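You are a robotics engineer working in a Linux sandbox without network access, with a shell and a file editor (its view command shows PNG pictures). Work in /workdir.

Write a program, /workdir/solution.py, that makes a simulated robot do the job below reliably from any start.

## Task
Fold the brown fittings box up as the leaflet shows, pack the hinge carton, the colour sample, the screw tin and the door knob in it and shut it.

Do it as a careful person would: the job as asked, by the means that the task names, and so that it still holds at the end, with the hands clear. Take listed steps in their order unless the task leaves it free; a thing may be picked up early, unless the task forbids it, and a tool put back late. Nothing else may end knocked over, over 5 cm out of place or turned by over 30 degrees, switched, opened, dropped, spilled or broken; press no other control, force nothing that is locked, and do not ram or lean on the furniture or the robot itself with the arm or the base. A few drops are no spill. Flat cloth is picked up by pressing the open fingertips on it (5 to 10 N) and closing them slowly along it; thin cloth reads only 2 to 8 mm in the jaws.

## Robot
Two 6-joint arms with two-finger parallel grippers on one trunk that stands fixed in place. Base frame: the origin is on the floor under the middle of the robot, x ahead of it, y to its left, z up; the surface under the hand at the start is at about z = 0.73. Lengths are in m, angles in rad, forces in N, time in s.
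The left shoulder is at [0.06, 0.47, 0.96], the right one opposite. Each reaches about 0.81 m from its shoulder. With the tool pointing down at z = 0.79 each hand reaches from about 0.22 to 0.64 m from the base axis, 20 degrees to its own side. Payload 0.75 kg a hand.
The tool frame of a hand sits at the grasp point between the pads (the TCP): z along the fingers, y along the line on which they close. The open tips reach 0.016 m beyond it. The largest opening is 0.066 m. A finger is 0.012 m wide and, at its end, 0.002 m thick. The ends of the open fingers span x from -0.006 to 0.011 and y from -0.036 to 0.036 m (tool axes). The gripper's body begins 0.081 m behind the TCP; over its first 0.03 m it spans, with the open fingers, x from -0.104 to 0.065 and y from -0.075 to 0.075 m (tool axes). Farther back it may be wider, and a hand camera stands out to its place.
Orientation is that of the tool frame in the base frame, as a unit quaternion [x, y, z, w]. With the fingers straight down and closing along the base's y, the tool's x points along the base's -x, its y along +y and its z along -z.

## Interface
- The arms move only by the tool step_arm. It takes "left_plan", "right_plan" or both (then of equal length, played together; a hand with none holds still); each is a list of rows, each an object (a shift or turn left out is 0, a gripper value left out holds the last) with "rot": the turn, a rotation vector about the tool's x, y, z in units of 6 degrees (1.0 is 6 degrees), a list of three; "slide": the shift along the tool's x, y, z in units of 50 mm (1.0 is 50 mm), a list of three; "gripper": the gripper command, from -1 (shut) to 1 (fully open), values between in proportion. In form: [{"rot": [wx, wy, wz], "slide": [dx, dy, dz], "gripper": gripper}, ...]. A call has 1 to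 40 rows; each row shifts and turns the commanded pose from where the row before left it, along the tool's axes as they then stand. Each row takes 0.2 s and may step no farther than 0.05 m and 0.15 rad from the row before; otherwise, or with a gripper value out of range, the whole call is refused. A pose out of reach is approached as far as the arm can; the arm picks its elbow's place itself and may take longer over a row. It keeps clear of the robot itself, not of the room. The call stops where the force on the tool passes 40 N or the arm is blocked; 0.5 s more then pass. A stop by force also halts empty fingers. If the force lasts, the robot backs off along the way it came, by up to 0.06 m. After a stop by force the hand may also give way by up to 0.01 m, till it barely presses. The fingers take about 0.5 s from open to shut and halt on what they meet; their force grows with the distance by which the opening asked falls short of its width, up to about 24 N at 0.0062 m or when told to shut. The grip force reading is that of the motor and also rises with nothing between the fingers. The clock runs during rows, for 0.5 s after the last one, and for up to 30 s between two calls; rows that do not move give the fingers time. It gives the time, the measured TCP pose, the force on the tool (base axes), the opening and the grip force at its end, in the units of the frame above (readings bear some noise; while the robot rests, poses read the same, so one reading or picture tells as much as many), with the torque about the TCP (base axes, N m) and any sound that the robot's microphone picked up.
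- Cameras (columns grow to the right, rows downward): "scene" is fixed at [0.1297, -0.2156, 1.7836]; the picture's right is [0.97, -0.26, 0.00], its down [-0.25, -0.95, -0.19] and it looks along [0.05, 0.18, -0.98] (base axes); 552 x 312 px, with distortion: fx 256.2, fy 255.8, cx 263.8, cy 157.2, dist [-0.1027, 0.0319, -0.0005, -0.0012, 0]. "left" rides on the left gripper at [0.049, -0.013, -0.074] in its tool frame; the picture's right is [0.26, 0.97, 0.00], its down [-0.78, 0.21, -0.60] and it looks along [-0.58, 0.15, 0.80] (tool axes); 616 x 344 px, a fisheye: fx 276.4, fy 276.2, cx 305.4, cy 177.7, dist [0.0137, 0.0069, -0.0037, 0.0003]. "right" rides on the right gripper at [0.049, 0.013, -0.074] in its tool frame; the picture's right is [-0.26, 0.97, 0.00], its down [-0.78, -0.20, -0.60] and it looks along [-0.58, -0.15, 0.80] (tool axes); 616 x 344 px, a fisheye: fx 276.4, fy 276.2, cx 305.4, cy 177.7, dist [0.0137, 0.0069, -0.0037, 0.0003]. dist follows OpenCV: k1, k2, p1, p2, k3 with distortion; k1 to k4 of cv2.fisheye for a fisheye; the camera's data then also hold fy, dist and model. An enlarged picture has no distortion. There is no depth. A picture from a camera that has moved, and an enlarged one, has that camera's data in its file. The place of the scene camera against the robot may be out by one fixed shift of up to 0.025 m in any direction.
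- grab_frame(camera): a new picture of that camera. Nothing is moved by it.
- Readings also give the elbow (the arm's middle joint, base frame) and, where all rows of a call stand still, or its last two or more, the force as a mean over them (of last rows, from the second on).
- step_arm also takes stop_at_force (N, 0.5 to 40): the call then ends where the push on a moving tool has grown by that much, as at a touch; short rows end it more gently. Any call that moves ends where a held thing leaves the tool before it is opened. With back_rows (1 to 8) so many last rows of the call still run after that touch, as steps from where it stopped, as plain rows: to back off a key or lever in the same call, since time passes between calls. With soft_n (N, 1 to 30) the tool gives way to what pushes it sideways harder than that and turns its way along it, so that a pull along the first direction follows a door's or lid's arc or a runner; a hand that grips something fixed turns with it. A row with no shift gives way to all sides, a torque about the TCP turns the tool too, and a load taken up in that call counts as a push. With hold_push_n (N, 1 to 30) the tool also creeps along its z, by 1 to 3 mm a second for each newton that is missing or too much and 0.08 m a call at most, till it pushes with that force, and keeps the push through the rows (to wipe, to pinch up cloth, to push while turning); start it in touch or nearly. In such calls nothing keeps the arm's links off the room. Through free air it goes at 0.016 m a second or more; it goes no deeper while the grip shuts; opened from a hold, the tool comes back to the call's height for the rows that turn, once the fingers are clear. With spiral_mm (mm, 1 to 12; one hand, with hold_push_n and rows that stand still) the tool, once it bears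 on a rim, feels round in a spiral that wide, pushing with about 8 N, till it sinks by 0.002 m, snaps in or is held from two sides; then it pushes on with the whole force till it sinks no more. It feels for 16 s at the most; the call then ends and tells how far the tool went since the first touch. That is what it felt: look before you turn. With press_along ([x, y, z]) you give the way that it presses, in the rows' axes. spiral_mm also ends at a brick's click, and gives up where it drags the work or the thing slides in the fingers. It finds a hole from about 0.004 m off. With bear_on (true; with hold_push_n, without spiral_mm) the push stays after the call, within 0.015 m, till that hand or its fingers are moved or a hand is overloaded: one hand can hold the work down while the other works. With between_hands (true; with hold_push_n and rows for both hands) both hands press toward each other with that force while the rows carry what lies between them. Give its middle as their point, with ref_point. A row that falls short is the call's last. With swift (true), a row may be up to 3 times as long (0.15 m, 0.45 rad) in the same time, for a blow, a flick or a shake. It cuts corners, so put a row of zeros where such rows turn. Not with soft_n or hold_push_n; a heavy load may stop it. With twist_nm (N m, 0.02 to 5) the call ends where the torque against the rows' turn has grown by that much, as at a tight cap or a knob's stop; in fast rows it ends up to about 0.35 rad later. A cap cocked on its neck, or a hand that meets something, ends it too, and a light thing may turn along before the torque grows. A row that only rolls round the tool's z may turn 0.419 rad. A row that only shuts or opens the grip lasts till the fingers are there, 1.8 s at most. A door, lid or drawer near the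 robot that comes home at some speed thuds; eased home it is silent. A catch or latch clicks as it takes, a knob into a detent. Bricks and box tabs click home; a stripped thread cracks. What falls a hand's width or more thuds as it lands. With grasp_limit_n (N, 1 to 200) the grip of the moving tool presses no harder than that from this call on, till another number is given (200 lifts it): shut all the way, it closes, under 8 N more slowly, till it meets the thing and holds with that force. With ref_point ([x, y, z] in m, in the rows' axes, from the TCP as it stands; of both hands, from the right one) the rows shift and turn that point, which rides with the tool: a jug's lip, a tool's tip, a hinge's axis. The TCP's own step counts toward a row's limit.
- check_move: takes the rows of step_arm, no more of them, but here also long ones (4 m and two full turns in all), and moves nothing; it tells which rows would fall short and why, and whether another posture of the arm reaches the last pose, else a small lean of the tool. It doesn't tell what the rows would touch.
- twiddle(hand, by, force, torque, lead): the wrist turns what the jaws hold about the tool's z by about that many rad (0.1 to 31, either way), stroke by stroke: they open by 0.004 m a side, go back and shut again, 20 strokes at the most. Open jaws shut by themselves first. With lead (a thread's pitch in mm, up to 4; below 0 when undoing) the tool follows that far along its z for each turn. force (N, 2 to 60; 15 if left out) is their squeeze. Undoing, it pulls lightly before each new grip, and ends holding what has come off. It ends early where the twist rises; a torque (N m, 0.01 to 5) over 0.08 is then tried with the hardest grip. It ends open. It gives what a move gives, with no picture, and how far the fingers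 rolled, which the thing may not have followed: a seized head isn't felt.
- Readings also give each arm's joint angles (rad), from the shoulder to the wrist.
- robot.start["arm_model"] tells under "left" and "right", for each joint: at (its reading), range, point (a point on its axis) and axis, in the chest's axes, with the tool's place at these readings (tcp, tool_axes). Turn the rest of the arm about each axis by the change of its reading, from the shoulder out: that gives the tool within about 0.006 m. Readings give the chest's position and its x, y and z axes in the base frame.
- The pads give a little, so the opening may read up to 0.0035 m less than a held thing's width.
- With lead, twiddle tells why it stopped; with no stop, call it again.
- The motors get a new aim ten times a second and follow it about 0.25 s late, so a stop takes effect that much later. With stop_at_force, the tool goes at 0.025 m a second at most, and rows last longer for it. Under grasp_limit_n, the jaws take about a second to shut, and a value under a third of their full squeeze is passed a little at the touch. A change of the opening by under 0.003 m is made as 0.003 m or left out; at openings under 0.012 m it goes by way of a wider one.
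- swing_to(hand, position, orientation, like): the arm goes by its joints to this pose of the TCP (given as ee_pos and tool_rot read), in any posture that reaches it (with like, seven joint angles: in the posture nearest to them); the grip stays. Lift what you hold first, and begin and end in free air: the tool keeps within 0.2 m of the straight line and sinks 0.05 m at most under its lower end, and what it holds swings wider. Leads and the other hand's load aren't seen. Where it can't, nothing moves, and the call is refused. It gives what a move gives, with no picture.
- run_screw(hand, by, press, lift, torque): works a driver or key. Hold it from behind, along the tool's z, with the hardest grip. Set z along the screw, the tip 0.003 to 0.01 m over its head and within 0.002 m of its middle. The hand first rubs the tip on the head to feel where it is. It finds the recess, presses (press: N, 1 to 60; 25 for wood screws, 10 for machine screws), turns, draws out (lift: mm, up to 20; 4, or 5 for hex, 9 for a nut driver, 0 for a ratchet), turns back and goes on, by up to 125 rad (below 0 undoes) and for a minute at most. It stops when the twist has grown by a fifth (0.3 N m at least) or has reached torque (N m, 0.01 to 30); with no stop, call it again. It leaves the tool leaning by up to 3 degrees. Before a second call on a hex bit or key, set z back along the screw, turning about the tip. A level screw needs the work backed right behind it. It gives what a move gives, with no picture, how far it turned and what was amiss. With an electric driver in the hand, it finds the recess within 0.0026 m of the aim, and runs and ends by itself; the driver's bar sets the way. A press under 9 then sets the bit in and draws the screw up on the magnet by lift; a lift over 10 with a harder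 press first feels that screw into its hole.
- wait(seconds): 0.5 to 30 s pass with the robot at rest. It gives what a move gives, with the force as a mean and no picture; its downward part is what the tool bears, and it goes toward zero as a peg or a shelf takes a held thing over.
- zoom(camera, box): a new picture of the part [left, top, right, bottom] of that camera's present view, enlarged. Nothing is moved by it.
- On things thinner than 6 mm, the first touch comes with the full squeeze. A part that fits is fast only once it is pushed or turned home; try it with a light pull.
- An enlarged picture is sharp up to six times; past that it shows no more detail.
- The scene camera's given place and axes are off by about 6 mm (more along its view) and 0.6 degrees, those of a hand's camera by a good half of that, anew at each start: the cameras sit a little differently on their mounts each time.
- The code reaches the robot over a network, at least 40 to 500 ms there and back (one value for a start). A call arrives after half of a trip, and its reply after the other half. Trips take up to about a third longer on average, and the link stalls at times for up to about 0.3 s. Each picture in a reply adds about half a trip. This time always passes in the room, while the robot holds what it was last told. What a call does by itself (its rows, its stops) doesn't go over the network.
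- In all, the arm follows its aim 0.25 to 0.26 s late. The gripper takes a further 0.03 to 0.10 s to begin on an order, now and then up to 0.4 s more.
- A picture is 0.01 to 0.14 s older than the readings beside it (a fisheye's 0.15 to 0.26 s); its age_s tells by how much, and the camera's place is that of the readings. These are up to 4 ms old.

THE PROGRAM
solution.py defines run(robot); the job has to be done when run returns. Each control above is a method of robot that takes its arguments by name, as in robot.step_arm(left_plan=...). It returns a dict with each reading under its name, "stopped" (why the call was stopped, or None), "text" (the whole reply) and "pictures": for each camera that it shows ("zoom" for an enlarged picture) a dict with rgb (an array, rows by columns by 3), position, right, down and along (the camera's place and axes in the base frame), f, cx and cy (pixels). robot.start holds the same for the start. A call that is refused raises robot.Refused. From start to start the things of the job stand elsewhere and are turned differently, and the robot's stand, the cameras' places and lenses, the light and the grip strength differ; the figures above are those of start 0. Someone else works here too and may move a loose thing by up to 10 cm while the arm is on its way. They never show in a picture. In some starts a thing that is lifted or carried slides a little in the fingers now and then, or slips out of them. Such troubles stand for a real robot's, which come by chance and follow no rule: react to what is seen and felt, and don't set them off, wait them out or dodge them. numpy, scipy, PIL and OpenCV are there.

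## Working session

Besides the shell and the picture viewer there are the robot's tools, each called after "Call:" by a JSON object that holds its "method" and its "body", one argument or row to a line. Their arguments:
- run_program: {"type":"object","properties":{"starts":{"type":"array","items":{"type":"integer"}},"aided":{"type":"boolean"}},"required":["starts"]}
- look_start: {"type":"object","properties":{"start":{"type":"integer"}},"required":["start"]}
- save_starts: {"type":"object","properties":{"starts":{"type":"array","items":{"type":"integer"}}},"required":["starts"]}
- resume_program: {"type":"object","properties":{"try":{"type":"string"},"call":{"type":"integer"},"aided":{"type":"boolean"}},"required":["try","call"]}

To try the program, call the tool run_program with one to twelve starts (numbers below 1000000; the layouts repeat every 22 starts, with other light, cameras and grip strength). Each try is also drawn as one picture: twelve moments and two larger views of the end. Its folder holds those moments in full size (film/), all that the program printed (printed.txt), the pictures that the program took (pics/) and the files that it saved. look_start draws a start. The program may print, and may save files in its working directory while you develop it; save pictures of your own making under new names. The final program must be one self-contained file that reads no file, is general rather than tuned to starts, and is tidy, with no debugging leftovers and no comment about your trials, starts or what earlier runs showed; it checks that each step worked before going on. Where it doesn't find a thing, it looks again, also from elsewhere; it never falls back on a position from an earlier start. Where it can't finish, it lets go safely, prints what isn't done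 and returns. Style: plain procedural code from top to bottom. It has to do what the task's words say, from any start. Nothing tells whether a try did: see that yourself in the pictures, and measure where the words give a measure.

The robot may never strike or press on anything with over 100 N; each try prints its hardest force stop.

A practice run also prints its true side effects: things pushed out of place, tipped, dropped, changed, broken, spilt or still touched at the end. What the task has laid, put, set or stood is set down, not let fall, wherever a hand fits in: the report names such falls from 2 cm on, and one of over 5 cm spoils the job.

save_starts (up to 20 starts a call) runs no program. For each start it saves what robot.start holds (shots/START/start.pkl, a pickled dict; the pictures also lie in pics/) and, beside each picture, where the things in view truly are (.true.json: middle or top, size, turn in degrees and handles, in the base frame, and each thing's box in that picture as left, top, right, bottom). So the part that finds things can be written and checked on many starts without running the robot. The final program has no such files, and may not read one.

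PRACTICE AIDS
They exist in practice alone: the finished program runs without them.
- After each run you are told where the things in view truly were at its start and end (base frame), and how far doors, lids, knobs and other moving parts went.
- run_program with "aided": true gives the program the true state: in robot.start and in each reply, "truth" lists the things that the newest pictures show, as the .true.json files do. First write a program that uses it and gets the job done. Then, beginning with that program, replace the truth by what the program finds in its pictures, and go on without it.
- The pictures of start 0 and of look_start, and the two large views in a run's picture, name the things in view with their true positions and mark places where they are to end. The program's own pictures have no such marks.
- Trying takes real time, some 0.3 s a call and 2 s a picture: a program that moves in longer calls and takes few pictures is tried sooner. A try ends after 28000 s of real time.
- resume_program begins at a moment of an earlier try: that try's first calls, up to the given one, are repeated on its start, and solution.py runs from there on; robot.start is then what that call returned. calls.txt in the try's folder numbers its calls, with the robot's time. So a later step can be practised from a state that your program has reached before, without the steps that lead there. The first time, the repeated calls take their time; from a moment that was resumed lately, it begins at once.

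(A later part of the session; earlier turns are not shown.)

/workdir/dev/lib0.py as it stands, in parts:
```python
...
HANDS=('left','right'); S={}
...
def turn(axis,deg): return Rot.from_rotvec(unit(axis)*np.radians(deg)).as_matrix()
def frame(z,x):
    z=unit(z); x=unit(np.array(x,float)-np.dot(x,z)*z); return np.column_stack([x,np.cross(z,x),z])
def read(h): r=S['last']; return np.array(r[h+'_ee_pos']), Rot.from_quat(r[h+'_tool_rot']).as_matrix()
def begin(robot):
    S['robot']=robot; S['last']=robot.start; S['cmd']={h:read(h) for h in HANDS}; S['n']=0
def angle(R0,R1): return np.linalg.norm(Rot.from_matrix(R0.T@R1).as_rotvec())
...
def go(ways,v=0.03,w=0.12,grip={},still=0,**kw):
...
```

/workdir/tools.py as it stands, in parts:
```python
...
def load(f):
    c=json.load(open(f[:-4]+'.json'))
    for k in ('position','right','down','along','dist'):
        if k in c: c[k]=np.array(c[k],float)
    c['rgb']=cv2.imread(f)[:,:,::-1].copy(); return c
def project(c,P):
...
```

```bash
cd /workdir; ls runs/005_start9; cat > dev/vis0.py <<'E'
import numpy as np, cv2
from scipy.spatial.transform import Rotation as Rot
from tools import project
HALF=np.array([(0,-193.5),(34,-193.5),(35,-196.5),(65,-196.5),(66,-193.5),(86,-193.5),(89,-144.4),(89,-138.5),(94.5,-138.5),(94.5,-143.5),(130.5,-143.5),(140.5,-125),(140.5,-83.3),(142.5,-83.3),(142.5,83.3),(140.5,83.3),(140.5,122),(130.5,140.5),(94.5,140.5),(94.5,137.6),(87,137.6),(87,143.5),(100,148),(112,161),(122,176),(129.5,190),(129.5,276),(87,293),(87,300.6),(82,300.6),(70.5,342),(0,342)])/1000
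OUT=np.vstack([HALF[:-1],(HALF*[-1,1])[::-1][:-1]])
def samples(step=0.004):
    P,N=[],[]
    for a,b in zip(OUT,np.roll(OUT,-1,0)):
        L=np.linalg.norm(b-a)
        if L<0.012: continue
        n=max(1,int((L-0.006)/step)); d=(b-a)/L
        for t in np.linspace(0.003,L-0.003,n+1): P.append(a+d*t); N.append([d[1],-d[0]])
    return np.c_[np.array(P),np.full(len(P),0.0026)],np.c_[np.array(N),np.zeros(len(P))]
SP,SN=samples()
def chroma(rgb):
    f=cv2.GaussianBlur(rgb.astype(np.float32),(0,0),0.7)
    return (f[...,0]-f[...,1])/(f[...,0]+f[...,1]+10), f.mean(2)
def camR(c):
    R=np.column_stack([c['right'],c['down'],c['along']]); U,_,V=np.linalg.svd(R); return U@V
def with_pose(c,p,R):
    c=dict(c); c['position']=p; c['right'],c['down'],c['along']=R.T; return c
def fit(c,o,Rb,ranges=(30,20,12,8,5,3,3,3),prior=1.0):
    ch,lum=chroma(c['rgb']); H,W=ch.shape
    P=SP@Rb.T+o; N=SN@Rb.T; p0,R0=c['position'].copy(),camR(c); x=np.zeros(6)
    cam=lambda x: with_pose(c,p0+x[:3],Rot.from_rotvec(x[3:]).as_matrix()@R0)
    dark=np.percentile(lum,75)*0.55
    for rg in ranges:
        cc=cam(x); 
        Pz=P.copy(); Pz[:,2]-=0.0026*(((cc['position']-P)*N).sum(1)>0)
        uv=project(cc,Pz); T=np.cross([0,0,1],N); t=project(cc,Pz+0.001*T)-uv; n=np.c_[t[:,1],-t[:,0]]; n/=np.linalg.norm(n,axis=1)[:,None]
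        n*=np.sign(((project(cc,Pz+0.001*N)-uv)*n).sum(1))[:,None]
        s=np.arange(-rg-3,rg+3.01,0.5); Q=(uv[:,None]+s[None,:,None]*n[:,None]).astype(np.float32)
        pr=cv2.remap(ch,Q[...,0],Q[...,1],cv2.INTER_LINEAR); pl=cv2.remap(lum,Q[...,0],Q[...,1],cv2.INTER_LINEAR,borderValue=0)
        g=pr[:,:-8]-pr[:,8:]; ok=(cv2.erode(pl,np.ones((1,13)))[:,4:-4]>dark); g=g*ok; sm=s[4:-4]
        i=np.clip(g.argmax(1),1,len(sm)-2); k=np.arange(len(i)); gm=g[k,i]
        den=g[k,i-1]-2*gm+g[k,i+1]; off=sm[i]+np.clip(0.25*(g[k,i-1]-g[k,i+1])/np.minimum(den,-1e-6),-0.5,0.5)
        good=(gm>0.045)&(((Pz-cc['position'])@cc['along'])>0.02)
        tgt=uv+off[:,None]*n
        for it in range(4):
            f=lambda x:((project(cam(x),Pz[good])-tgt[good])*n[good]).sum(1)
            r=f(x); J=np.column_stack([(f(x+e*1e-5)-r)/1e-5 for e in np.eye(6)])
            sc=max(0.5,rg/5); w=1/(1+(r/sc)**2)/sc**2
            Pr=np.diag([1/0.02**2]*3+[1/0.08**2]*3)*prior
            A=J.T@(J*w[:,None])+Pr; x=x-np.linalg.solve(A,J.T@(w*r)+Pr@x)
    r=f(x); return cam(x),x,dict(n=int((abs(r)<1).sum()),tot=int(good.sum()),rms=float(np.sqrt(np.mean(np.minimum(r**2,1)))),cov=np.linalg.inv(A),res=r,good=good,tgt=tgt)
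def draw(c,o,Rb,fx=1.5):
    im=cv2.resize(c['rgb'][:,:,::-1],None,fx=fx,fy=fx)
    for u,v in project(c,SP@Rb.T+o): cv2.circle(im,(int((u+.5)*fx),int((v+.5)*fx)),1,(0,0,255),-1)
    return im
E
cat > dev/an1.py <<'E'
import sys; sys.path[:0]=['/workdir','/workdir/dev']
from vis0 import *; import pickle
np.set_printoptions(precision=1,suppress=True,linewidth=200)
for run in ('005_start9','005_start17'):
    am,log=pickle.load(open(f'runs/{run}/calib.pkl','rb')); out=[]; ims=[]
    for h,c,r,b in log[1:]:
        o=np.array(b['centre'][:2]+[0.73]); Rb=Rot.from_euler('z',b['yaw'],degrees=True).as_matrix()
        cc,x,inf=fit(c,o,Rb); ims.append(draw(cc,o,Rb,0.6))
        p=np.array(r[h+'_ee_pos']); R=Rot.from_quat(r[h+'_tool_rot']).as_matrix(); dR=Rot.from_rotvec(x[3:]).as_matrix()
        tcp=cc['position']+dR@(p-c['position'])
        out.append((h,r,tcp,dR@R,inf['n'],inf['rms']))
        if run=='005_start9': print(h[0],inf['n'],inf['tot'],round(inf['rms'],2),'dtcp',(tcp-p)*1000,'rot',np.degrees(x[3:]),'tool',R.T@(tcp-p)*1000,np.degrees(R.T@x[3:]))
    pickle.dump((am,out),open(f'dev/{run}.pkl','wb'))
    cv2.imwrite(f'view/{run}.png',np.vstack([np.hstack(ims[i:i+4]) for i in (0,4,22,26)]))
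E
python3 dev/an1.py
```

```text
calib.pkl
calls.txt
film
film.png
pics
printed.txt
solution.py
l 167 170 0.25 dtcp [-4.3 -2.4 -2.7] rot [ 0.5 -0.9 -0.4] tool [5.  2.5 0.7] [ 0.4 -0.7  0.8]
l 136 139 0.28 dtcp [-4.  -4.7  1.3] rot [ 0.6 -0.  -0.8] tool [3.7 4.9 1.3] [-0.5 -0.5  0.7]
l 178 179 0.23 dtcp [-4.6  1.7 -3. ] rot [ 0.4 -1.  -0.3] tool [5.1 2.5 1.1] [-0.2 -0.9  0.6]
l 160 162 0.26 dtcp [-5.3 -1.4 -1.5] rot [ 0.8 -0.9 -0.3] tool [4.1 3.5 1.6] [ 0.1 -1.2  0.6]
l 258 259 0.21 dtcp [-1.3  0.3 -3.9] rot [-0.1 -0.5 -0.9] tool [ 3.8 -1.2  1.2] [ 0.5 -0.5  0.7]
l 146 146 0.17 dtcp [-4.6 -2.6 -0.5] rot [ 0.8 -0.3 -0.4] tool [3.7 3.3 1.9] [-0.3 -0.8  0.4]
l 202 206 0.27 dtcp [-1.8  3.  -1.8] rot [ 0.6 -1.  -0.2] tool [3.6 0.6 1.4] [-1.1 -0.2  0.3]
l 179 183 0.25 dtcp [-6.2 -1.9 -2.1] rot [ 0.8 -0.5 -0.4] tool [5.6 3.1 2.3] [-0.6 -0.5  0.7]
l 188 190 0.31 dtcp [ 0.5  3.7 -1.1] rot [ 0.4 -0.7 -0.1] tool [3.5 1.5 0.8] [-0.8  0.2  0.2]
l 162 163 0.28 dtcp [-5.1 -0.  -1.2] rot [ 0.9 -0.7 -0.2] tool [4.7 1.6 1.4] [-0.7 -0.8  0.4]
l 228 229 0.26 dtcp [ 3.4  1.3 -2.1] rot [ 0.6 -0.  -0.4] tool [3.7 1.7 1.3] [0.5 0.4 0.4]
l 164 172 0.3 dtcp [-4.1 -2.7 -1.3] rot [ 0.8 -0.8 -0.2] tool [3.8 3.2 1.1] [ 0.5 -0.9  0.5]
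l 277 280 0.25 dtcp [-0.1  1.7 -3.5] rot [ 0.   0.1 -0.8] tool [ 3.8 -0.5  0.8] [ 0.7 -0.1  0.4]
l 144 144 0.21 dtcp [-2.  -6.1  0.2] rot [ 0.2 -0.5 -0.7] tool [4.2 4.8 0.8] [-0.1  0.4  0.7]
l 176 177 0.23 dtcp [ 2.8 -1.4 -2.2] rot [ 0.5  0.3 -0.8] tool [3.  0.4 2.3] [ 0.8 -0.5  0.3]
l 162 163 0.26 dtcp [-2.4 -4.1  1. ] rot [ 0.9 -0.4 -0.6] tool [2.3 3.8 1.9] [ 0.2 -0.8  0.7]
l 191 192 0.27 dtcp [-2.6  3.  -1.8] rot [ 0.5 -0.8 -0.3] tool [3.9 1.7 1.1] [-0.8 -0.5  0.5]
l 140 143 0.24 dtcp [-5.6 -4.7 -2.8] rot [ 0.5 -0.6 -0.7] tool [5.4 5.4 1.7] [-0.  0.  1.]
l 192 196 0.25 dtcp [-4.7 -0.4 -4.8] rot [ 0.3  0.  -0.6] tool [6.4 0.3 2.1] [0.  0.6 0.3]
l 146 146 0.24 dtcp [-1.6 -4.3  1.6] rot [ 1.  -0.  -0.6] tool [3.2 3.3 1.8] [ 0.1 -1.1  0.4]
l 205 207 0.23 dtcp [ 0.6  2.4 -1.2] rot [ 0.1 -0.7 -0.6] tool [2.6 0.7 0.5] [-0.4 -0.3  0.7]
l 166 169 0.31 dtcp [ 1.8 -5.8 -0.3] rot [ 1.  -0.4 -0.3] tool [5.  3.2 1.3] [ 1.  -0.4  0.3]
r 132 132 0.19 dtcp [-1.  -4.1  3.7] rot [ 0.6 -1.2 -2. ] tool [-2.9 -0.2 -4.8] [-0.2 -2.3  0.8]
r 181 190 0.35 dtcp [ 1.4 -5.5  5.6] rot [ 0.8 -0.8 -1.6] tool [-3.8  1.  -6.9] [-1.2 -1.2  1. ]
r 194 195 0.21 dtcp [-2.6 -0.7  5.5] rot [ 2.1 -0.1 -0.3] tool [-1.2  0.3 -5.9] [ 0.  -1.8  1.1]
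r 172 175 0.31 dtcp [ 1.9 -7.9  2. ] rot [-0.  -1.  -1.9] tool [-4.5  2.3 -6.6] [-1.8 -1.1  0.2]
r 187 190 0.28 dtcp [0.9 0.9 7.9] rot [2.5 0.3 0.2] tool [-1.5 -2.8 -7.3] [ 1.  -2.3  0.1]
r 176 177 0.27 dtcp [-2.4  0.6  6.9] rot [ 1.5  0.6 -0.3] tool [ 3.  -2.3 -6.3] [1.  0.6 1.2]
r 164 169 0.3 dtcp [-2.5  3.5  6. ] rot [ 1.9  0.5 -0.3] tool [ 2.8  3.  -6.1] [-1.3  1.3  0.8]
r 156 160 0.25 dtcp [-0.  -0.1  6. ] rot [ 1.6 -1.2 -1. ] tool [-0.2  2.4 -5.5] [-1.9 -0.9  0.8]
r 172 173 0.23 dtcp [ 4.  -6.8  6.9] rot [ 0.9 -0.5 -1.3] tool [ 4.6 -4.9 -8. ] [1.4 0.3 0.8]
r 190 191 0.24 dtcp [ 1.9 -6.1  7.9] rot [ 1.3 -1.4 -0.8] tool [ 4.2 -2.6 -8.9] [ 1.   1.7 -0.6]
r 186 189 0.3 dtcp [-1.4  1.5  7.9] rot [1.9 0.6 0. ] tool [-1.7 -3.1 -7.3] [ 0.9 -1.6  0.7]
r 137 137 0.31 dtcp [1.2 1.5 6.9] rot [ 2.3  0.3 -0.3] tool [ 3.1  0.3 -6.5] [1.  2.1 0.4]
r 216 217 0.19 dtcp [ 0.1 -3.7  4.8] rot [ 1.  -1.2 -1.6] tool [-3.1 -1.9 -4.8] [ 0.7 -1.9  1. ]
r 163 170 0.32 dtcp [-2.1  1.6  5.6] rot [2.4 0.8 0.2] tool [-0.9 -2.1 -5.7] [ 2.6 -0.1  0.2]
r 160 172 0.39 dtcp [-1.8  1.   7.6] rot [2.3 0.2 0.1] tool [ 2.5  0.8 -7.5] [-1.4  1.8  0.2]
r 197 199 0.27 dtcp [0.8 2.2 7.6] rot [2.5 0.8 0.4] tool [-1.1 -2.9 -7.4] [ 1.7 -2.  -0.4]
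r 181 186 0.31 dtcp [0.6 2.  8.3] rot [2.4 0.7 0.3] tool [-0.7 -3.5 -7.8] [ 1.8 -1.8 -0.1]
r 163 163 0.27 dtcp [1.8 0.8 7.3] rot [ 2.1 -0.2 -0.5] tool [ 3.3 -1.2 -6.7] [1.2 1.8 0.3]
r 157 159 0.22 dtcp [-1.7  1.   8.2] rot [ 1.9  0.5 -0.1] tool [-2.9 -2.3 -7.6] [ 0.4 -1.8  0.8]
r 157 173 0.39 dtcp [-0.6 -0.1  7.3] rot [ 2.3  0.1 -0.2] tool [ 1.7 -0.3 -7.2] [0.6 2.1 0.5]
```

View /workdir/view/005_start9.png

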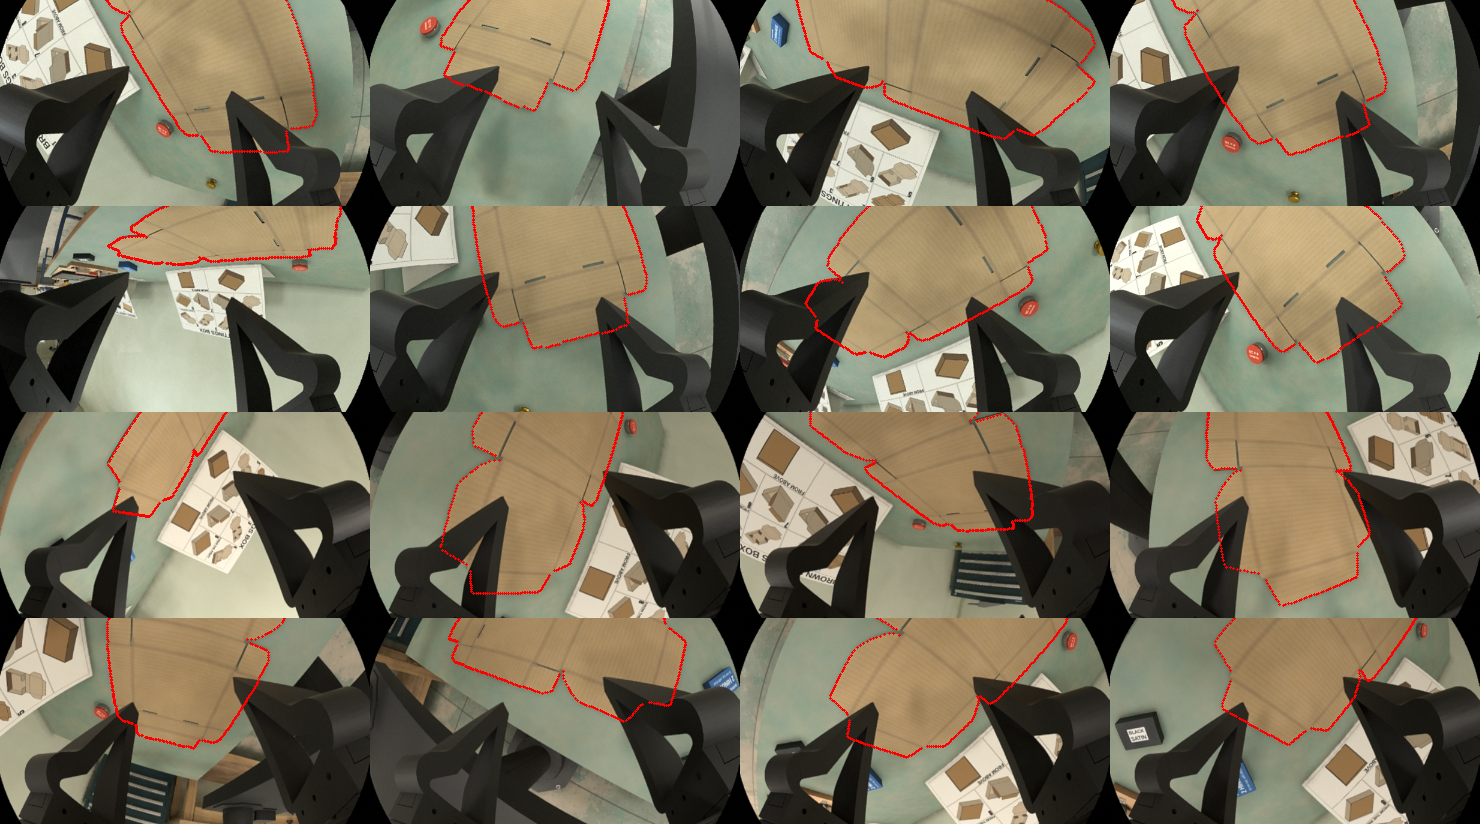

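```bash
cd /workdir; cat > dev/an2.py <<'E'
import sys,pickle,numpy as np
from scipy.spatial.transform import Rotation as Rot
np.set_printoptions(precision=2,suppress=True,linewidth=200)
IDX=[0,1,3,4,5,6]
def chain(m,q):
    R=np.eye(3); t=np.array([0,0,0.96]); ax=[];pt=[]
    for i in IDX:
        a=np.array(m['axis'][i]); a/=np.linalg.norm(a); p=np.array(m['point'][i]); ax.append(R@a); pt.append(R@p+t)
        Q=Rot.from_rotvec(a*(q[i]-m['at'][i])).as_matrix(); t=t+R@(p-Q@p); R=R@Q
    return np.array(ax),np.array(pt),R@m['tcp']+t,R@np.array(m['tool_axes']).T
for run in ('005_start9','005_start17'):
    am,out=pickle.load(open(f'dev/{run}.pkl','rb'))
    for h in ('left','right'):
      for mode in ('off','off+sag','off+sag+lash'):
        A=[];b=[];fk=[]
        for hh,r,tcp,Rt,n,rms in out:
            if hh!=h or n<80: continue
            ax,pt,p,R=chain(am[h],r[h+'_joint angles']); pr=np.array(r[h+'_ee_pos']); Rr=Rot.from_quat(r[h+'_tool_rot']).as_matrix()
            fk.append(p-pr)
            J=np.vstack([np.cross(ax,pr-pt).T,ax.T])
            M=np.block([[Rr,np.zeros((3,3))],[np.zeros((3,3)),Rr]])
            ms=[(1,0.8,(pt[1]+pt[2])/2),(2,0.6,(pt[2]+pt[4])/2),(4,0.3,pt[4]+Rr[:,2]*0.04),(5,0.45,pr-Rr[:,2]*0.095-Rr[:,0]*0.012)]
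            tau=np.array([sum(ax[j]@np.cross(c-pt[j],[0,0,-9.8*m]) for k,m,c in ms if k>=j) for j in range(6)])
            G=np.array([[1,0,0,0,0,0],[0,1,0,0,0,0],[-(pr[1]-0.0),pr[0]-0.45,0,0,0,1]]).T
            cols=[J,M,G]
            if 'sag' in mode: cols.append((J*tau)[:,1:])
            if 'lash' in mode: cols.append((J*np.tanh(tau/0.02))[:,3:])
            A.append(np.hstack(cols)); b.append(np.r_[tcp-pr,Rot.from_matrix(Rt@Rr.T).as_rotvec()])
        w=np.array([1,1,1,.2,.2,.2])/0.0005
        AA=np.vstack([a*w[:,None] for a in A]); bb=np.concatenate([x*w for x in b])
        sig=np.array([0.02]*6+[0.004]*3+[0.008]*3+[0.0005,0.0005,0.005]+[0.02]*8)[:AA.shape[1]]
        x=np.linalg.solve(AA.T@AA+np.diag(1/sig**2),AA.T@bb); res=np.array([y-a@x for a,y in zip(A,b)])
        print(run,h,mode,len(A),'res mm',res[:,:3].std(0)*1000,'deg',np.degrees(res[:,3:].std(0)))
        print('    off',np.degrees(x[:6]),'mount',x[6:9]*1000,np.degrees(x[9:12]),'sag',np.degrees(x[15:]))
      print('fk-read',np.mean(fk,0)*1000,np.std(fk,0)*1000)
E
python3 dev/an2.py
```

```text
005_start9 left off 22 res mm [0.4  0.64 0.6 ] deg [0.11 0.14 0.07]
    off [ 0.29  0.08 -0.05 -0.78  0.07  0.11] mount [3.84 2.26 0.56] [ 0.07 -0.32 -0.01] sag []
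005_start9 left off+sag 22 res mm [0.42 0.61 0.56] deg [0.12 0.13 0.06]
    off [ 0.29  0.11  0.02 -0.8   0.07  0.12] mount [3.83 2.23 0.7 ] [ 0.07 -0.32 -0.02] sag [-0.   -0.03 -0.25  0.12 -0.79]
005_start9 left off+sag+lash 22 res mm [0.42 0.62 0.57] deg [0.12 0.13 0.06]
    off [ 0.29  0.1   0.03 -0.8   0.06  0.13] mount [3.83 2.24 0.72] [ 0.07 -0.32 -0.02] sag [-0.   -0.04 -0.29  0.08 -0.14  0.01  0.01 -0.06]
fk-read [ 0.05  0.07 -0.03] [0.27 0.37 0.45]
005_start9 right off 20 res mm [0.84 0.98 0.94] deg [0.16 0.17 0.11]
    off [-0.35 -0.1  -0.28  1.87 -0.91 -1.05] mount [ 0.65 -0.23 -3.75] [-0.   -0.24 -0.19] sag []
005_start9 right off+sag 20 res mm [0.81 0.95 0.85] deg [0.17 0.17 0.1 ]
    off [-0.37  0.3  -0.34  1.92 -0.83 -1.1 ] mount [ 0.68 -0.19 -4.08] [-0.03 -0.23 -0.21] sag [-0.04 -0.03  0.41 -0.5   0.78]
005_start9 right off+sag+lash 20 res mm [0.83 0.95 0.86] deg [0.16 0.17 0.1 ]
    off [-0.37  0.31 -0.38  1.93 -0.82 -1.1 ] mount [ 0.68 -0.2  -4.12] [-0.03 -0.23 -0.21] sag [-0.05 -0.01  0.96 -0.42  0.11 -0.07 -0.04  0.04]
fk-read [ 0.13 -0.08  0.06] [0.25 0.25 0.3 ]
005_start17 left off 22 res mm [1.31 2.21 1.66] deg [0.21 0.32 0.74]
    off [-1.21  0.15 -0.64  2.92  1.36  4.76] mount [-1.06 -1.1  -0.71] [ 0.27 -0.4  -0.77] sag []
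005_start17 left off+sag 22 res mm [1.4  2.06 1.47] deg [0.24 0.36 0.67]
    off [-1.24  1.11 -1.54  3.04  1.38  4.64] mount [-0.99 -1.03 -1.6 ] [ 0.25 -0.39 -0.74] sag [-0.15  0.32  1.12 -0.68  1.36]
005_start17 left off+sag+lash 22 res mm [1.37 2.05 1.49] deg [0.25 0.36 0.66]
    off [-1.25  1.13 -1.61  3.03  1.39  4.62] mount [-0.98 -1.06 -1.69] [ 0.25 -0.39 -0.74] sag [-0.15  0.36  0.6  -0.42 -0.17  0.08 -0.1   0.16]
fk-read [0.08 0.03 0.  ] [0.27 0.32 0.29]
005_start17 right off 21 res mm [0.88 0.76 0.81] deg [0.14 0.2  0.11]
    off [ 0.16  0.12 -0.45 -0.41  0.92  0.95] mount [-3.98 -1.92  6.1 ] [-0.14 -0.24  0.16] sag []
005_start17 right off+sag 21 res mm [0.83 0.69 0.7 ] deg [0.15 0.22 0.11]
    off [ 0.16  0.54 -0.8  -0.39  0.91  0.94] mount [-3.97 -1.98  5.67] [-0.15 -0.24  0.15] sag [-0.05  0.1   0.5  -0.19 -0.32]
005_start17 right off+sag+lash 21 res mm [0.82 0.69 0.69] deg [0.15 0.22 0.11]
    off [ 0.16  0.53 -0.84 -0.38  0.93  0.94] mount [-3.97 -2.    5.65] [-0.15 -0.24  0.15] sag [-0.05  0.12  0.56 -0.03  0.22 -0.   -0.06 -0.05]
fk-read [-0.03 -0.01  0.16] [0.3  0.27 0.39]
```

```bash
cd /workdir; cat > dev/an3.py <<'E'
import sys,pickle,numpy as np
from scipy.spatial.transform import Rotation as Rot
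from scipy.optimize import least_squares
np.set_printoptions(precision=1,suppress=True,linewidth=200)
exec(open('dev/an2.py').read().split("for run in")[0]); np.set_printoptions(precision=1)
for run,h in (('005_start17','left'),('005_start9','right')):
    am,out=pickle.load(open(f'dev/{run}.pkl','rb'))
    D=[(np.array(r[h+'_joint angles']),tcp,Rt,n,rms) for hh,r,tcp,Rt,n,rms in out if hh==h]
    def res(x):
        o=[]
        for q,tcp,Rt,n,rms in D:
            qq=q.copy(); qq[IDX]+=x[:6]; ax,pt,p,R=chain(am[h],qq)
            G=Rot.from_rotvec([0,0,x[14]]).as_matrix(); c=np.array([.45,0,0]); p=G@(p-c)+c+[x[12],x[13],0]; R=G@R
            o.append(np.r_[(tcp-p-R@x[6:9])*1000,np.degrees(Rot.from_matrix(Rt@(R@Rot.from_rotvec(x[9:12]).as_matrix()).T).as_rotvec())])
        return np.array(o)
    s=least_squares(lambda x:np.r_[(res(x)*[1,1,1,4,4,4]).ravel(),x[12:]/[.0005,.0005,.005]],np.zeros(15),loss='soft_l1')
    print(np.degrees(s.x[:6]),s.x[6:9]*1000,np.degrees(s.x[9:12]))
    for d,r in zip(D,res(s.x)): print(d[0][IDX],d[3],round(d[4],2),r)
E
python3 dev/an3.py
```

```text
[-1.2 -0.1 -0.4  2.9  1.4  0.6] [-1.2 -1.5 -0. ] [ 0.2 -0.3 -5. ]
[ 1.   0.4  1.7 -0.6  0.6  2.3] 176 0.32 [-0.5 -1.2  0.4 -0.1  0.1  0.1]
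[ 0.2 -0.   2.6  1.6  0.7  0.6] 178 0.37 [-0.9  0.1 -2.3 -0.1  0.1 -0.2]
[ 1.   0.5  1.4 -0.2  0.8  1.1] 172 0.31 [ 0.4  2.7  1.  -0.5  0.1 -0.1]
[0.7 0.4 1.5 0.2 1.  1.5] 168 0.4 [ 0.6  1.1  0.5 -0.4  0.3 -0. ]
[ 1.3  0.1  2.6  0.9 -0.6 -0.6] 244 0.3 [-0.9  0.1 -0.  -0.3  0.1 -0.2]
[0.4 0.4 1.7 0.7 1.  1.2] 184 0.35 [ 0.6  2.5 -2.3 -0.5  0.5 -0.2]
[ 0.8  0.5  1.4  0.   1.2 -0. ] 205 0.27 [ 1.1  1.8  0.8 -0.5  0.2 -0.1]
[0.4 0.2 2.  0.8 0.7 0.5] 201 0.36 [ 0.   0.6 -1.5 -0.3  0.1 -0.2]
[ 0.9  0.7  1.  -0.1  1.3 -0.3] 161 0.33 [-0.8 -0.4  0.7 -0.2 -0.1  0.2]
[0.5 0.5 1.4 0.3 1.1 0.7] 159 0.32 [-1.1  0.4 -1.2 -0.2 -0.1 -0.1]
[ 0.5  0.5  1.5  0.4  1.1 -1.9] 197 0.33 [ 1.   0.5 -0.5 -0.1  0.3 -0.1]
[0.9 0.7 1.1 0.  1.1 2.1] 188 0.28 [-0.1  0.5  1.1 -0.2  0.2 -0. ]
[ 0.2 -0.1  2.7  1.7  0.7 -2.7] 248 0.26 [-2.  -1.5 -1.8 -0.1 -0.2  0. ]
[ 1.2  0.1  2.6  1.2 -0.6  1.9] 94 0.74 [  3.8 -10.3   4.4   0.6   1.7   3.3]
[ 0.3  0.4  1.9 -2.  -1.  -0.1] 147 0.35 [ 2.5  0.1 -0.5  0.1  0.2 -0.3]
[ 0.5  0.3  2.  -2.1 -0.7 -1.4] 176 0.41 [-0.1  0.4 -0.8 -0.3 -0.2 -0.1]
[0.8 0.5 1.4 0.  1.1 0.3] 160 0.29 [ 0.3 -0.2  0.2 -0.2 -0.2 -0.1]
[ 0.8  0.1  2.6 -0.1 -0.5  2.1] 125 0.34 [-1.2 -1.2 -0.4 -0.1  0.1 -0.1]
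[ 0.3  0.3  2.4 -1.5 -0.9  1.4] 124 0.31 [ 0.  -1.7 -2.3  0.2 -0.3  0.2]
[ 0.2  0.3  1.9 -2.2 -0.9 -1.5] 213 0.32 [-0.3  0.4 -2.8 -0.1  0.2 -0.1]
[ 1.1  0.2  2.1 -0.8  0.4  0.4] 185 0.23 [-1.3 -1.3 -0.9 -0.3 -0.1 -0. ]
[ 0.8  0.7  1.1 -3.  -1.2  0.1] 151 0.39 [ 0.6  0.3  1.5 -0.4  0.1 -0. ]
[-0.3 -0.  -0.3  1.9 -0.9 -4. ] [ 0.6 -0.2 -4. ] [-0.  -0.3  2.8]
[ 1.1  0.   2.8  0.5 -0.7  0.8] 132 0.19 [-1.4  2.3 -1.2  0.3 -0.1  0.1]
[0.8 0.3 2.1 1.3 0.2 0.2] 181 0.35 [-0.7 -0.5 -0.6  0.4 -0.1  0.3]
[ 0.9  0.3  2.  -0.3  0.4 -0.2] 194 0.21 [-0.7  0.  -1.1  0.2 -0.2 -0. ]
[ 0.5  0.3  2.3  2.   0.7 -0.1] 172 0.31 [-1.5 -0.2 -1.5  0.4 -0.4  0.2]
[ 0.7  0.6  1.2  0.1  1.1 -1.4] 187 0.28 [ 1.3 -0.1  0.1  0.1  0.1  0.1]
[ 1.  -0.   2.2 -0.5  0.3 -2.5] 176 0.27 [0.3 0.4 0.5 0.4 0.1 0.2]
[ 0.9  0.4  1.6 -0.2  0.9  1.5] 164 0.3 [ 0.6  0.8 -0.4  0.1  0.2 -0. ]
[0.6 0.2 2.  0.4 0.6 0.7] 156 0.25 [-0.7  0.3 -1.8  0.2 -0.1 -0.1]
[ 0.7  0.3  2.   1.3  0.3 -2.7] 172 0.23 [ 0.2 -0.5  0.9  0.1  0.2  0.2]
[-0.1  0.4  2.2 -1.8 -1.1 -1.3] 190 0.24 [-1.  -0.8 -0.9 -0.  -0.2  0.1]
[ 0.9  0.4  1.7 -0.2  0.7 -1.3] 186 0.3 [0.1 0.7 1.3 0.1 0.  0.1]
[0.7 0.4 1.5 0.2 1.1 2.5] 137 0.31 [ 1.1 -1.6 -0.4  0.4  0.4 -0.1]
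[ 0.9  0.   2.7  0.3 -0.5  0.2] 216 0.19 [-1.   1.8 -1.1  0.2 -0.   0.2]
[ 0.8  0.7  1.1 -0.1  1.2 -2.5] 163 0.32 [-0.4 -1.7 -0.6  0.6  0.1 -0.2]
[0.8 0.7 1.1 0.1 1.1 1.7] 160 0.39 [ 0.5 -1.3  0.5  0.5  0.   0. ]
[ 0.8  0.7  1.   0.1  1.4 -1.8] 197 0.27 [ 1.5 -0.8  0.2  0.   0.2 -0.1]
[ 0.8  0.8  1.   0.1  1.2 -1.9] 181 0.31 [ 0.7 -0.2  1.1  0.1  0.2  0.1]
[0.6 0.6 1.4 0.4 1.  2.8] 163 0.27 [-0.6 -0.3 -0.8  0.3  0.1  0. ]
[ 1.   0.6  1.5 -0.2  0.6 -0.9] 157 0.22 [-0.5  0.8  1.3  0.1  0.   0.2]
[0.8 0.7 1.2 0.1 1.  2.6] 157 0.39 [-0.3 -2.6 -1.2  0.5  0.1 -0. ]
```

```bash
cd /workdir; cat > dev/kin.py <<'E'
SIDE={'left':1.0,'right':-1.0}
UPPER,BEND,FORE,HAND=0.30594,0.19611,0.30,0.2
LIM=np.array([[-3.05,3.05],[-1.815,1.22],[0.25,3.1],[-3.05,3.05],[-1.83,2.19],[-3.05,3.05]])
def rx(a): c,s=np.cos(a),np.sin(a); return np.array([[1,0,0],[0,c,-s],[0,s,c]])
def ry(a): c,s=np.cos(a),np.sin(a); return np.array([[c,0,s],[0,1,0],[-s,0,c]])
def rz(a): c,s=np.cos(a),np.sin(a); return np.array([[c,-s,0],[s,c,0],[0,0,1]])
def shoulder(h): return np.array([0.06,0.47*SIDE[h],0.96])
def chain(h,q):
    s=-SIDE[h]; A=rz(s*q[0]); sh=shoulder(h)
    el=sh+A@ry(q[1]+BEND)[:,2]*UPPER; B=A@ry(q[1]+q[2]); wr=el+B[:,2]*FORE
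    C=B@rz(s*q[3]); R=C@ry(q[4])@rz(s*q[5])
    return np.array([[0,0,s],A[:,1],A[:,1],s*B[:,2],C[:,1],s*R[:,2]]),np.array([sh,sh,el,wr,wr,wr]),wr+R[:,2]*HAND,R
def fk(h,q): return chain(h,q)[2:]
def ik(h,p,R,near):
    s=-SIDE[h]; d=p-R[:,2]*HAND-shoulder(h); L=np.linalg.norm(d); r=np.hypot(d[0],d[1])
    c=(L*L-UPPER**2-FORE**2)/(2*UPPER*FORE); e=np.arccos(np.clip(c,-1,1))
    q0=s*np.arctan2(d[1],d[0]); q1=np.arctan2(r,d[2])-np.arctan2(FORE*np.sin(e),UPPER+FORE*np.cos(e))-BEND; q2=e+BEND
    M=(rz(s*q0)@ry(q1+q2)).T@R; best=None
    for f in (1,-1):
        q=np.array([q0,q1,q2,s*np.arctan2(f*M[1,2],f*M[0,2]),f*np.arccos(np.clip(M[2,2],-1,1)),s*np.arctan2(f*M[2,1],-f*M[2,0])])
        q=near+(q-near+np.pi)%(2*np.pi)-np.pi
        if best is None or np.abs(q-near).sum()<np.abs(best-near).sum(): best=q
    return best
def joints(h,r=None): return np.array((r or S['last'])[h+'_joint angles'])[[0,1,3,4,5,6]]
E
cat > dev/e2.py <<'E'
def run(robot):
    begin(robot); rng=np.random.default_rng(2); log=[]
    print([ (fk(h,joints(h))[0]-read(h)[0],angle(fk(h,joints(h))[1],read(h)[1])) for h in HANDS])
    def rand(h):
        s=SIDE[h]
        while True:
            tilt=rng.uniform(5,65); head=rng.uniform(-100,-10)*s; roll=rng.uniform(-120,120)
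            d=np.array([np.cos(np.radians(head)),np.sin(np.radians(head)),0])
            zt=d*np.sin(np.radians(tilt))+np.array([0,0,-np.cos(np.radians(tilt))])
            R=turn(zt,roll)@frame(zt,-d); p=np.array([rng.uniform(0.28,0.5),s*rng.uniform(0.1,0.35),rng.uniform(0.85,0.95)])
            q=ik(h,p,R,np.array([.5,.4,1.5,0,1,0]))
            if q[2]>0.6 and q[4]>0.4 and abs(q[3])<1.5 and abs(q[5])<2.2: return q
    qc={h:joints(h) for h in HANDS}
    for k in range(14):
        tg={h:rand(h) for h in HANDS}
        for j in range(7):
            if j: tg={h:qc[h]+rng.normal(0,1,6)*[.03,.03,.04,.06,.06,.06]*(0.25 if j>4 else 1) for h in HANDS}
            n=int(max(np.abs(tg[h]-qc[h]).max() for h in HANDS)/0.05)+2
            go({h:[fk(h,qc[h]+(tg[h]-qc[h])*i/n) for i in range(1,n+1)] for h in HANDS},v=0.045,w=0.14)
            r=S['last']; log.append((dict(tg),r)); qc=tg
            if j==3: r=robot.wait(seconds=2); log.append((dict(tg),r))
    pickle.dump(log,open('servo.pkl','wb'))
E
cat dev/lib0.py dev/kin.py dev/e2.py > solution.py; python3 - <<'E'
exec(open('/workdir/solution.py').read())
am,log=pickle.load(open('/workdir/runs/005_start9/calib.pkl','rb'))
for h in HANDS:
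    e=[np.r_[(fk(h,joints(h,r))[0]-r[h+'_ee_pos'])*1000,angle(fk(h,joints(h,r))[1],Rot.from_quat(r[h+'_tool_rot']).as_matrix())*57,np.abs(ik(h,*fk(h,joints(h,r)),joints(h,r))-joints(h,r)).max()] for hh,c,r,b in log if hh==h]
    print(np.mean(e,0),np.std(e,0))
E
```

```text
[ 0.1876 -0.1046 -0.2184  0.1034  0.    ] [0.2604 0.3855 0.4344 0.0386 0.    ]
[ 0.2419  0.0937 -0.1207  0.1288  0.    ] [0.2513 0.2492 0.278  0.0409 0.    ]
```

Call:
{"method": "run_program", "body": {
  "starts": [9]
}}

```text
start 9: the program ran to its end; ended at 244 s after 114 calls; force stops 0; side effects: none; picture: runs/006_start9/film.png
truly, at the start (base frame, m): brown fittings box middle [0.454, 0.073, 0.731], turned -175.0 degrees; hinge carton middle [0.514, -0.366, 0.741], turned 147.0 degrees; brown fittings box inside top [0.455, 0.072, 0.733], turned -175.0 degrees; colour sample middle [0.332, -0.374, 0.739], turned 44.0 degrees; screw tin middle [0.626, 0.203, 0.74], turned -38.0 degrees; door knob middle [0.569, 0.41, 0.741], turned 113.0 degrees; brown fittings box right front ear middle [0.328, 0.175, 0.731], turned to -0.0 degrees (shut 90.0, open 0.0); brown fittings box front wall middle [0.444, 0.185, 0.731], turned to -0.0 degrees (shut 90.0, open 0.0); brown fittings box wall top middle [0.442, 0.214, 0.731], turned to -0.0 degrees (shut 90.0, open 0.0); brown fittings box inner wall middle [0.439, 0.242, 0.731], turned to -0.0 degrees (shut 90.0, open 0.0); brown fittings box right lid wing middle [0.368, -0.158, 0.731], turned to 0.0 degrees (shut 90.0, open 0.0); brown fittings box right side middle [0.338, 0.063, 0.731], turned to 0.0 degrees (shut 90.0, open 0.0); brown fittings box lid middle [0.474, -0.145, 0.731], turned to 0.0 degrees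 (shut 90.0, open 0.0); brown fittings box right back ear middle [0.348, -0.048, 0.731], turned to 0.0 degrees (shut 90.0, open 0.0); brown fittings box lid flap middle [0.483, -0.247, 0.731], turned to 0.0 degrees (shut 90.0, open 0.0); brown fittings box back wall middle [0.464, -0.038, 0.731], turned to -0.0 degrees (shut 90.0, open 0.0)
truly, at the end (base frame, m): brown fittings box middle [0.454, 0.073, 0.731], turned -175.0 degrees; hinge carton middle [0.514, -0.366, 0.741], turned 147.0 degrees; brown fittings box inside top [0.455, 0.072, 0.733], turned -175.0 degrees; colour sample middle [0.332, -0.374, 0.739], turned 44.0 degrees; screw tin middle [0.626, 0.203, 0.74], turned -38.0 degrees; door knob middle [0.569, 0.41, 0.741], turned 113.0 degrees; brown fittings box lid middle [0.474, -0.145, 0.731], turned to 0.0 degrees (shut 90.0, open 0.0); brown fittings box lid flap middle [0.483, -0.247, 0.731], turned to 0.0 degrees (shut 90.0, open 0.0); brown fittings box left lid wing middle [0.581, -0.139, 0.731], turned to 0.0 degrees (shut 90.0, open 0.0); brown fittings box right lid wing middle [0.368, -0.158, 0.731], turned to 0.0 degrees (shut 90.0, open 0.0); brown fittings box right side middle [0.338, 0.063, 0.731], turned to 0.0 degrees (shut 90.0, open 0.0); brown fittings box right front ear middle [0.328, 0.175, 0.731], turned to -0.0 degrees (shut 90.0, open 0.0); brown fittings box back wall middle [0.464, -0.038, 0.731], turned to -0.0 degrees (shut 90.0, open 0.0); brown fittings box left back ear middle [0.581, -0.027, 0.731], turned to 0.0 degrees (shut 90.0, open 0.0); brown fittings box right back ear middle [0.348, -0.048, 0.731], turned to 0.0 degrees (shut 90.0, open 0.0); brown fittings box front wall middle [0.444, 0.185, 0.731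], turned to -0.0 degrees (shut 90.0, open 0.0)
truly, parts that move: brown fittings box right front ear turns from 90 (shut) to 0 (open) degrees: -0 at the start, -0 to -0 on the way, -0 at the end; brown fittings box front wall turns from 90 (shut) to 0 (open) degrees: -0 at the start, -0 to -0 on the way, -0 at the end; brown fittings box wall top turns from 90 (shut) to 0 (open) degrees: -0 at the start, -0 to -0 on the way, -0 at the end; brown fittings box inner wall turns from 90 (shut) to 0 (open) degrees: -0 at the start, -0 to -0 on the way, -0 at the end; brown fittings box right lid wing turns from 90 (shut) to 0 (open) degrees: 0 at the start, 0 to 0 on the way, 0 at the end; brown fittings box right side turns from 90 (shut) to 0 (open) degrees: 0 at the start, 0 to 0 on the way, 0 at the end; brown fittings box lid turns from 90 (shut) to 0 (open) degrees: 0 at the start, 0 to 0 on the way, 0 at the end; brown fittings box right back ear turns from 90 (shut) to 0 (open) degrees: 0 at the start, 0 to 0 on the way, 0 at the end
[(array([ 0.    , -0.0003, -0.0002]), np.float64(0.0022365223572817393)), (array([ 0.0005,  0.0001, -0.0001]), np.float64(0.0020493971650398686))]
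```

```bash
cd /workdir; cat > dev/an4.py <<'E'
exec(open('/workdir/dev/lib0.py').read()+open('/workdir/dev/kin.py').read())
np.set_printoptions(precision=1)
log=pickle.load(open('/workdir/runs/006_start9/servo.pkl','rb'))
def grav(h,q):
    ax,pt,p,R=chain(h,q)
    ms=[(1,0.8,(pt[1]+pt[2])/2),(2,0.6,(pt[2]+pt[4])/2),(4,0.3,pt[4]+R[:,2]*0.04),(5,0.45,p-R[:,2]*0.095-R[:,0]*0.012)]
    return np.array([sum(ax[j]@np.cross(c-pt[j],[0,0,-9.8*m]) for k,m,c in ms if k>=j) for j in range(6)])
for h in HANDS:
    Q=np.array([t[h] for t,r in log]); M=np.array([joints(h,r) for t,r in log]); G=np.array([grav(h,q) for q in M])
    E=(M-Q)*1000; dQ=np.diff(Q,axis=0,prepend=Q[:1])*1000
    if h=='left':
        for i in list(range(0,17))+list(range(104,112)): print(i%8,dQ[i].round(0),E[i],G[i])
    for j in range(6):
        m=(np.abs(dQ[:,j])>28)&(np.arange(len(Q))>0); s=np.sign(dQ[m,j]); g=G[m,j]
        A=np.c_[np.ones(m.sum()),g,s,s*np.abs(g)]; x=np.linalg.lstsq(A,E[m,j],rcond=None)[0]; print(h,j,m.sum(),x,(E[m,j]-A@x).std().round(2),'g',g.min().round(2),g.max().round(2))
E
python3 dev/an4.py
```

```text
0 [0. 0. 0. 0. 0. 0.] [ 6.8  5.2 -1.1 -0.1 -7.4  8.6] [ 0.   3.   2.8 -0.1  0.1 -0. ]
1 [  4. -27.  34.  11.  20.  25.] [-1.   5.  -1.7  2.6 -8.2 -9. ] [ 0.   2.8  2.8 -0.2  0.1 -0. ]
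2 [25.  4. 43. 43. 13. 17.] [-1.3  0.1 -6.8 -2.8 -3.9 -2. ] [ 0.   2.7  2.7 -0.2  0.1 -0. ]
3 [-23. -32. -23.  58. -14.  79.] [ 5.7  6.5 10.7 -4.9  2.2 -2.5] [ 0.   2.7  2.7 -0.2  0.1 -0. ]
4 [0. 0. 0. 0. 0. 0.] [ 5.7  6.5  8.7 -2.9  2.2 -2.5] [ 0.   2.7  2.8 -0.2  0.1 -0. ]
5 [  3.  30.  95.  16. -17. -46.] [ -1.  -11.5  -5.3  -3.3   3.1  -4.2] [ 0.   2.5  2.5 -0.2  0.  -0. ]
6 [-11. -18.  12.   1.  23.  -0.] [ 5.5  4.8 -9.3 -4.5 -7.6 -0.1] [ 0.   2.5  2.5 -0.2  0.  -0. ]
7 [  3.   3.  -3. -10.  13.  -2.] [-2.2  1.6 -4.5  3.9 -7.  -2.5] [ 0.   2.5  2.5 -0.2  0.  -0. ]
0 [-133.  434. -346.  149.  -53.  959.] [ 5.1 -6.4  6.7 -0.5 -1.3 -1.9] [ 0.   4.5  2.4 -0.2  0.   0. ]
1 [ 12.  27.  26. 147.  19. -27.] [ -3.   -5.7 -10.2  -1.9   0.6  -5.6] [ 0.   4.6  2.3 -0.2 -0.1  0. ]
2 [ 27.  -5. -39. 101.  46.   3.] [-1.  -0.9  3.5 -4.6 -1.4  3.7] [ 0.   4.7  2.4 -0.2 -0.1  0. ]
3 [-16. -16. -54. -35.  -6.  41.] [ 1.5 15.1  3.5 -2.1  5.2 -0.8] [ 0.   4.8  2.5 -0.2 -0.   0. ]
4 [0. 0. 0. 0. 0. 0.] [ 1.5 13.1  3.5  2.9 -1.8 -0.8] [ 0.   4.8  2.5 -0.2 -0.   0. ]
5 [ 15. -28. -32.  12. -23.  21.] [-4.5 13.1  7.9 -2.2  9.2  0. ] [ 0.   4.8  2.6 -0.3 -0.   0. ]
6 [-10.   3.  -9.  -7.   0.  -5.] [-1.1  7.9  8.8  5.1  5.9 -3.2] [ 0.   4.8  2.7 -0.3 -0.   0. ]
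7 [ -1. -16.   8.  -4.  -4.  14.] [ 0.4 13.8 -0.7 -0.3  2.6 -0.4] [ 0.   4.8  2.7 -0.3  0.   0. ]
0 [  289.   257.  -276. -1388.  -287.  1047.] [ -3.8  -7.4   6.7  13.    9.2 -10.6] [ 0.   6.   2.9  0.1  0.2 -0. ]
0 [  432.  -256.   527. -1029.  -291.  -622.] [  4.1  12.3  -6.7 -17.4  11.   25.5] [ 0.   3.9  2.7  0.1  0.1 -0. ]
1 [ 21. -22. -18.  52. -25.  32.] [  3.6  13.   10.6 -29.3  10.   25.5] [ 0.   3.8  2.7  0.1  0.1 -0. ]
2 [  2. -49.  35.  27. -86. -70.] [  2.4  11.6  -7.4 -28.1  11.6  22.5] [ 0.   3.7  2.8  0.1  0.2 -0. ]
3 [  8. -27. -24. 116. -91. -34.] [  3.2   9.1  14.7 -35.5   3.7  29.3] [ 0.   3.6  2.9  0.1  0.3 -0. ]
4 [0. 0. 0. 0. 0. 0.] [  3.2   7.1  11.7 -39.5   1.7  33.3] [ 0.   3.6  3.   0.1  0.3 -0. ]
5 [ 32.  31. -35.  72.  10.  50.] [  2.7  -8.2  13.2 -53.6   1.   46.8] [ 0.   3.8  3.   0.1  0.3 -0. ]
6 [ -6.  -6.  11.  11. -15.  16.] [  9.2  -2.2   2.5 -59.8   4.8  60.1] [ 0.   3.8  3.   0.1  0.3 -0. ]
7 [  9.   5.  13. -13. -26.  -7.] [  3.   -7.   -3.4 -51.9   5.3  50.5] [ 0.   3.8  3.   0.   0.3 -0. ]
left 0 28 [ 2.   0.  -1.9  0. ] 2.26 g 0.0 0.0
left 1 34 [-4.1  1.4 -3.3 -1.8] 2.49 g 2.54 6.04
left 2 46 [-25.6   9.9  -7.7   0.2] 2.99 g 2.36 3.34
left 3 46 [ -5.6 -27.4  -7.   19.1] 9.58 g -0.25 0.27
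left 4 44 [  3.5 -15.6  -2.9  -7.3] 4.27 g -0.08 0.31
left 5 49 [   5.7 -120.5   -4.1   90.7] 10.03 g -0.04 0.02
right 0 35 [-0.8  0.  -2.4  0. ] 1.94 g 0.0 0.0
right 1 33 [-5.6  2.  -2.4 -1.9] 2.11 g 1.73 5.92
right 2 43 [  1.2  -0.2 -12.6   1.8] 3.4 g 2.33 3.12
right 3 47 [ 5.7 -7.8 -2.1 -7.9] 9.5 g -0.32 0.06
right 4 52 [ 1.7 -6.8 -5.6 -3.4] 3.95 g -0.23 0.37
right 5 57 [ -5.6 -66.7  -5.    1.5] 10.84 g -0.02 0.04
```

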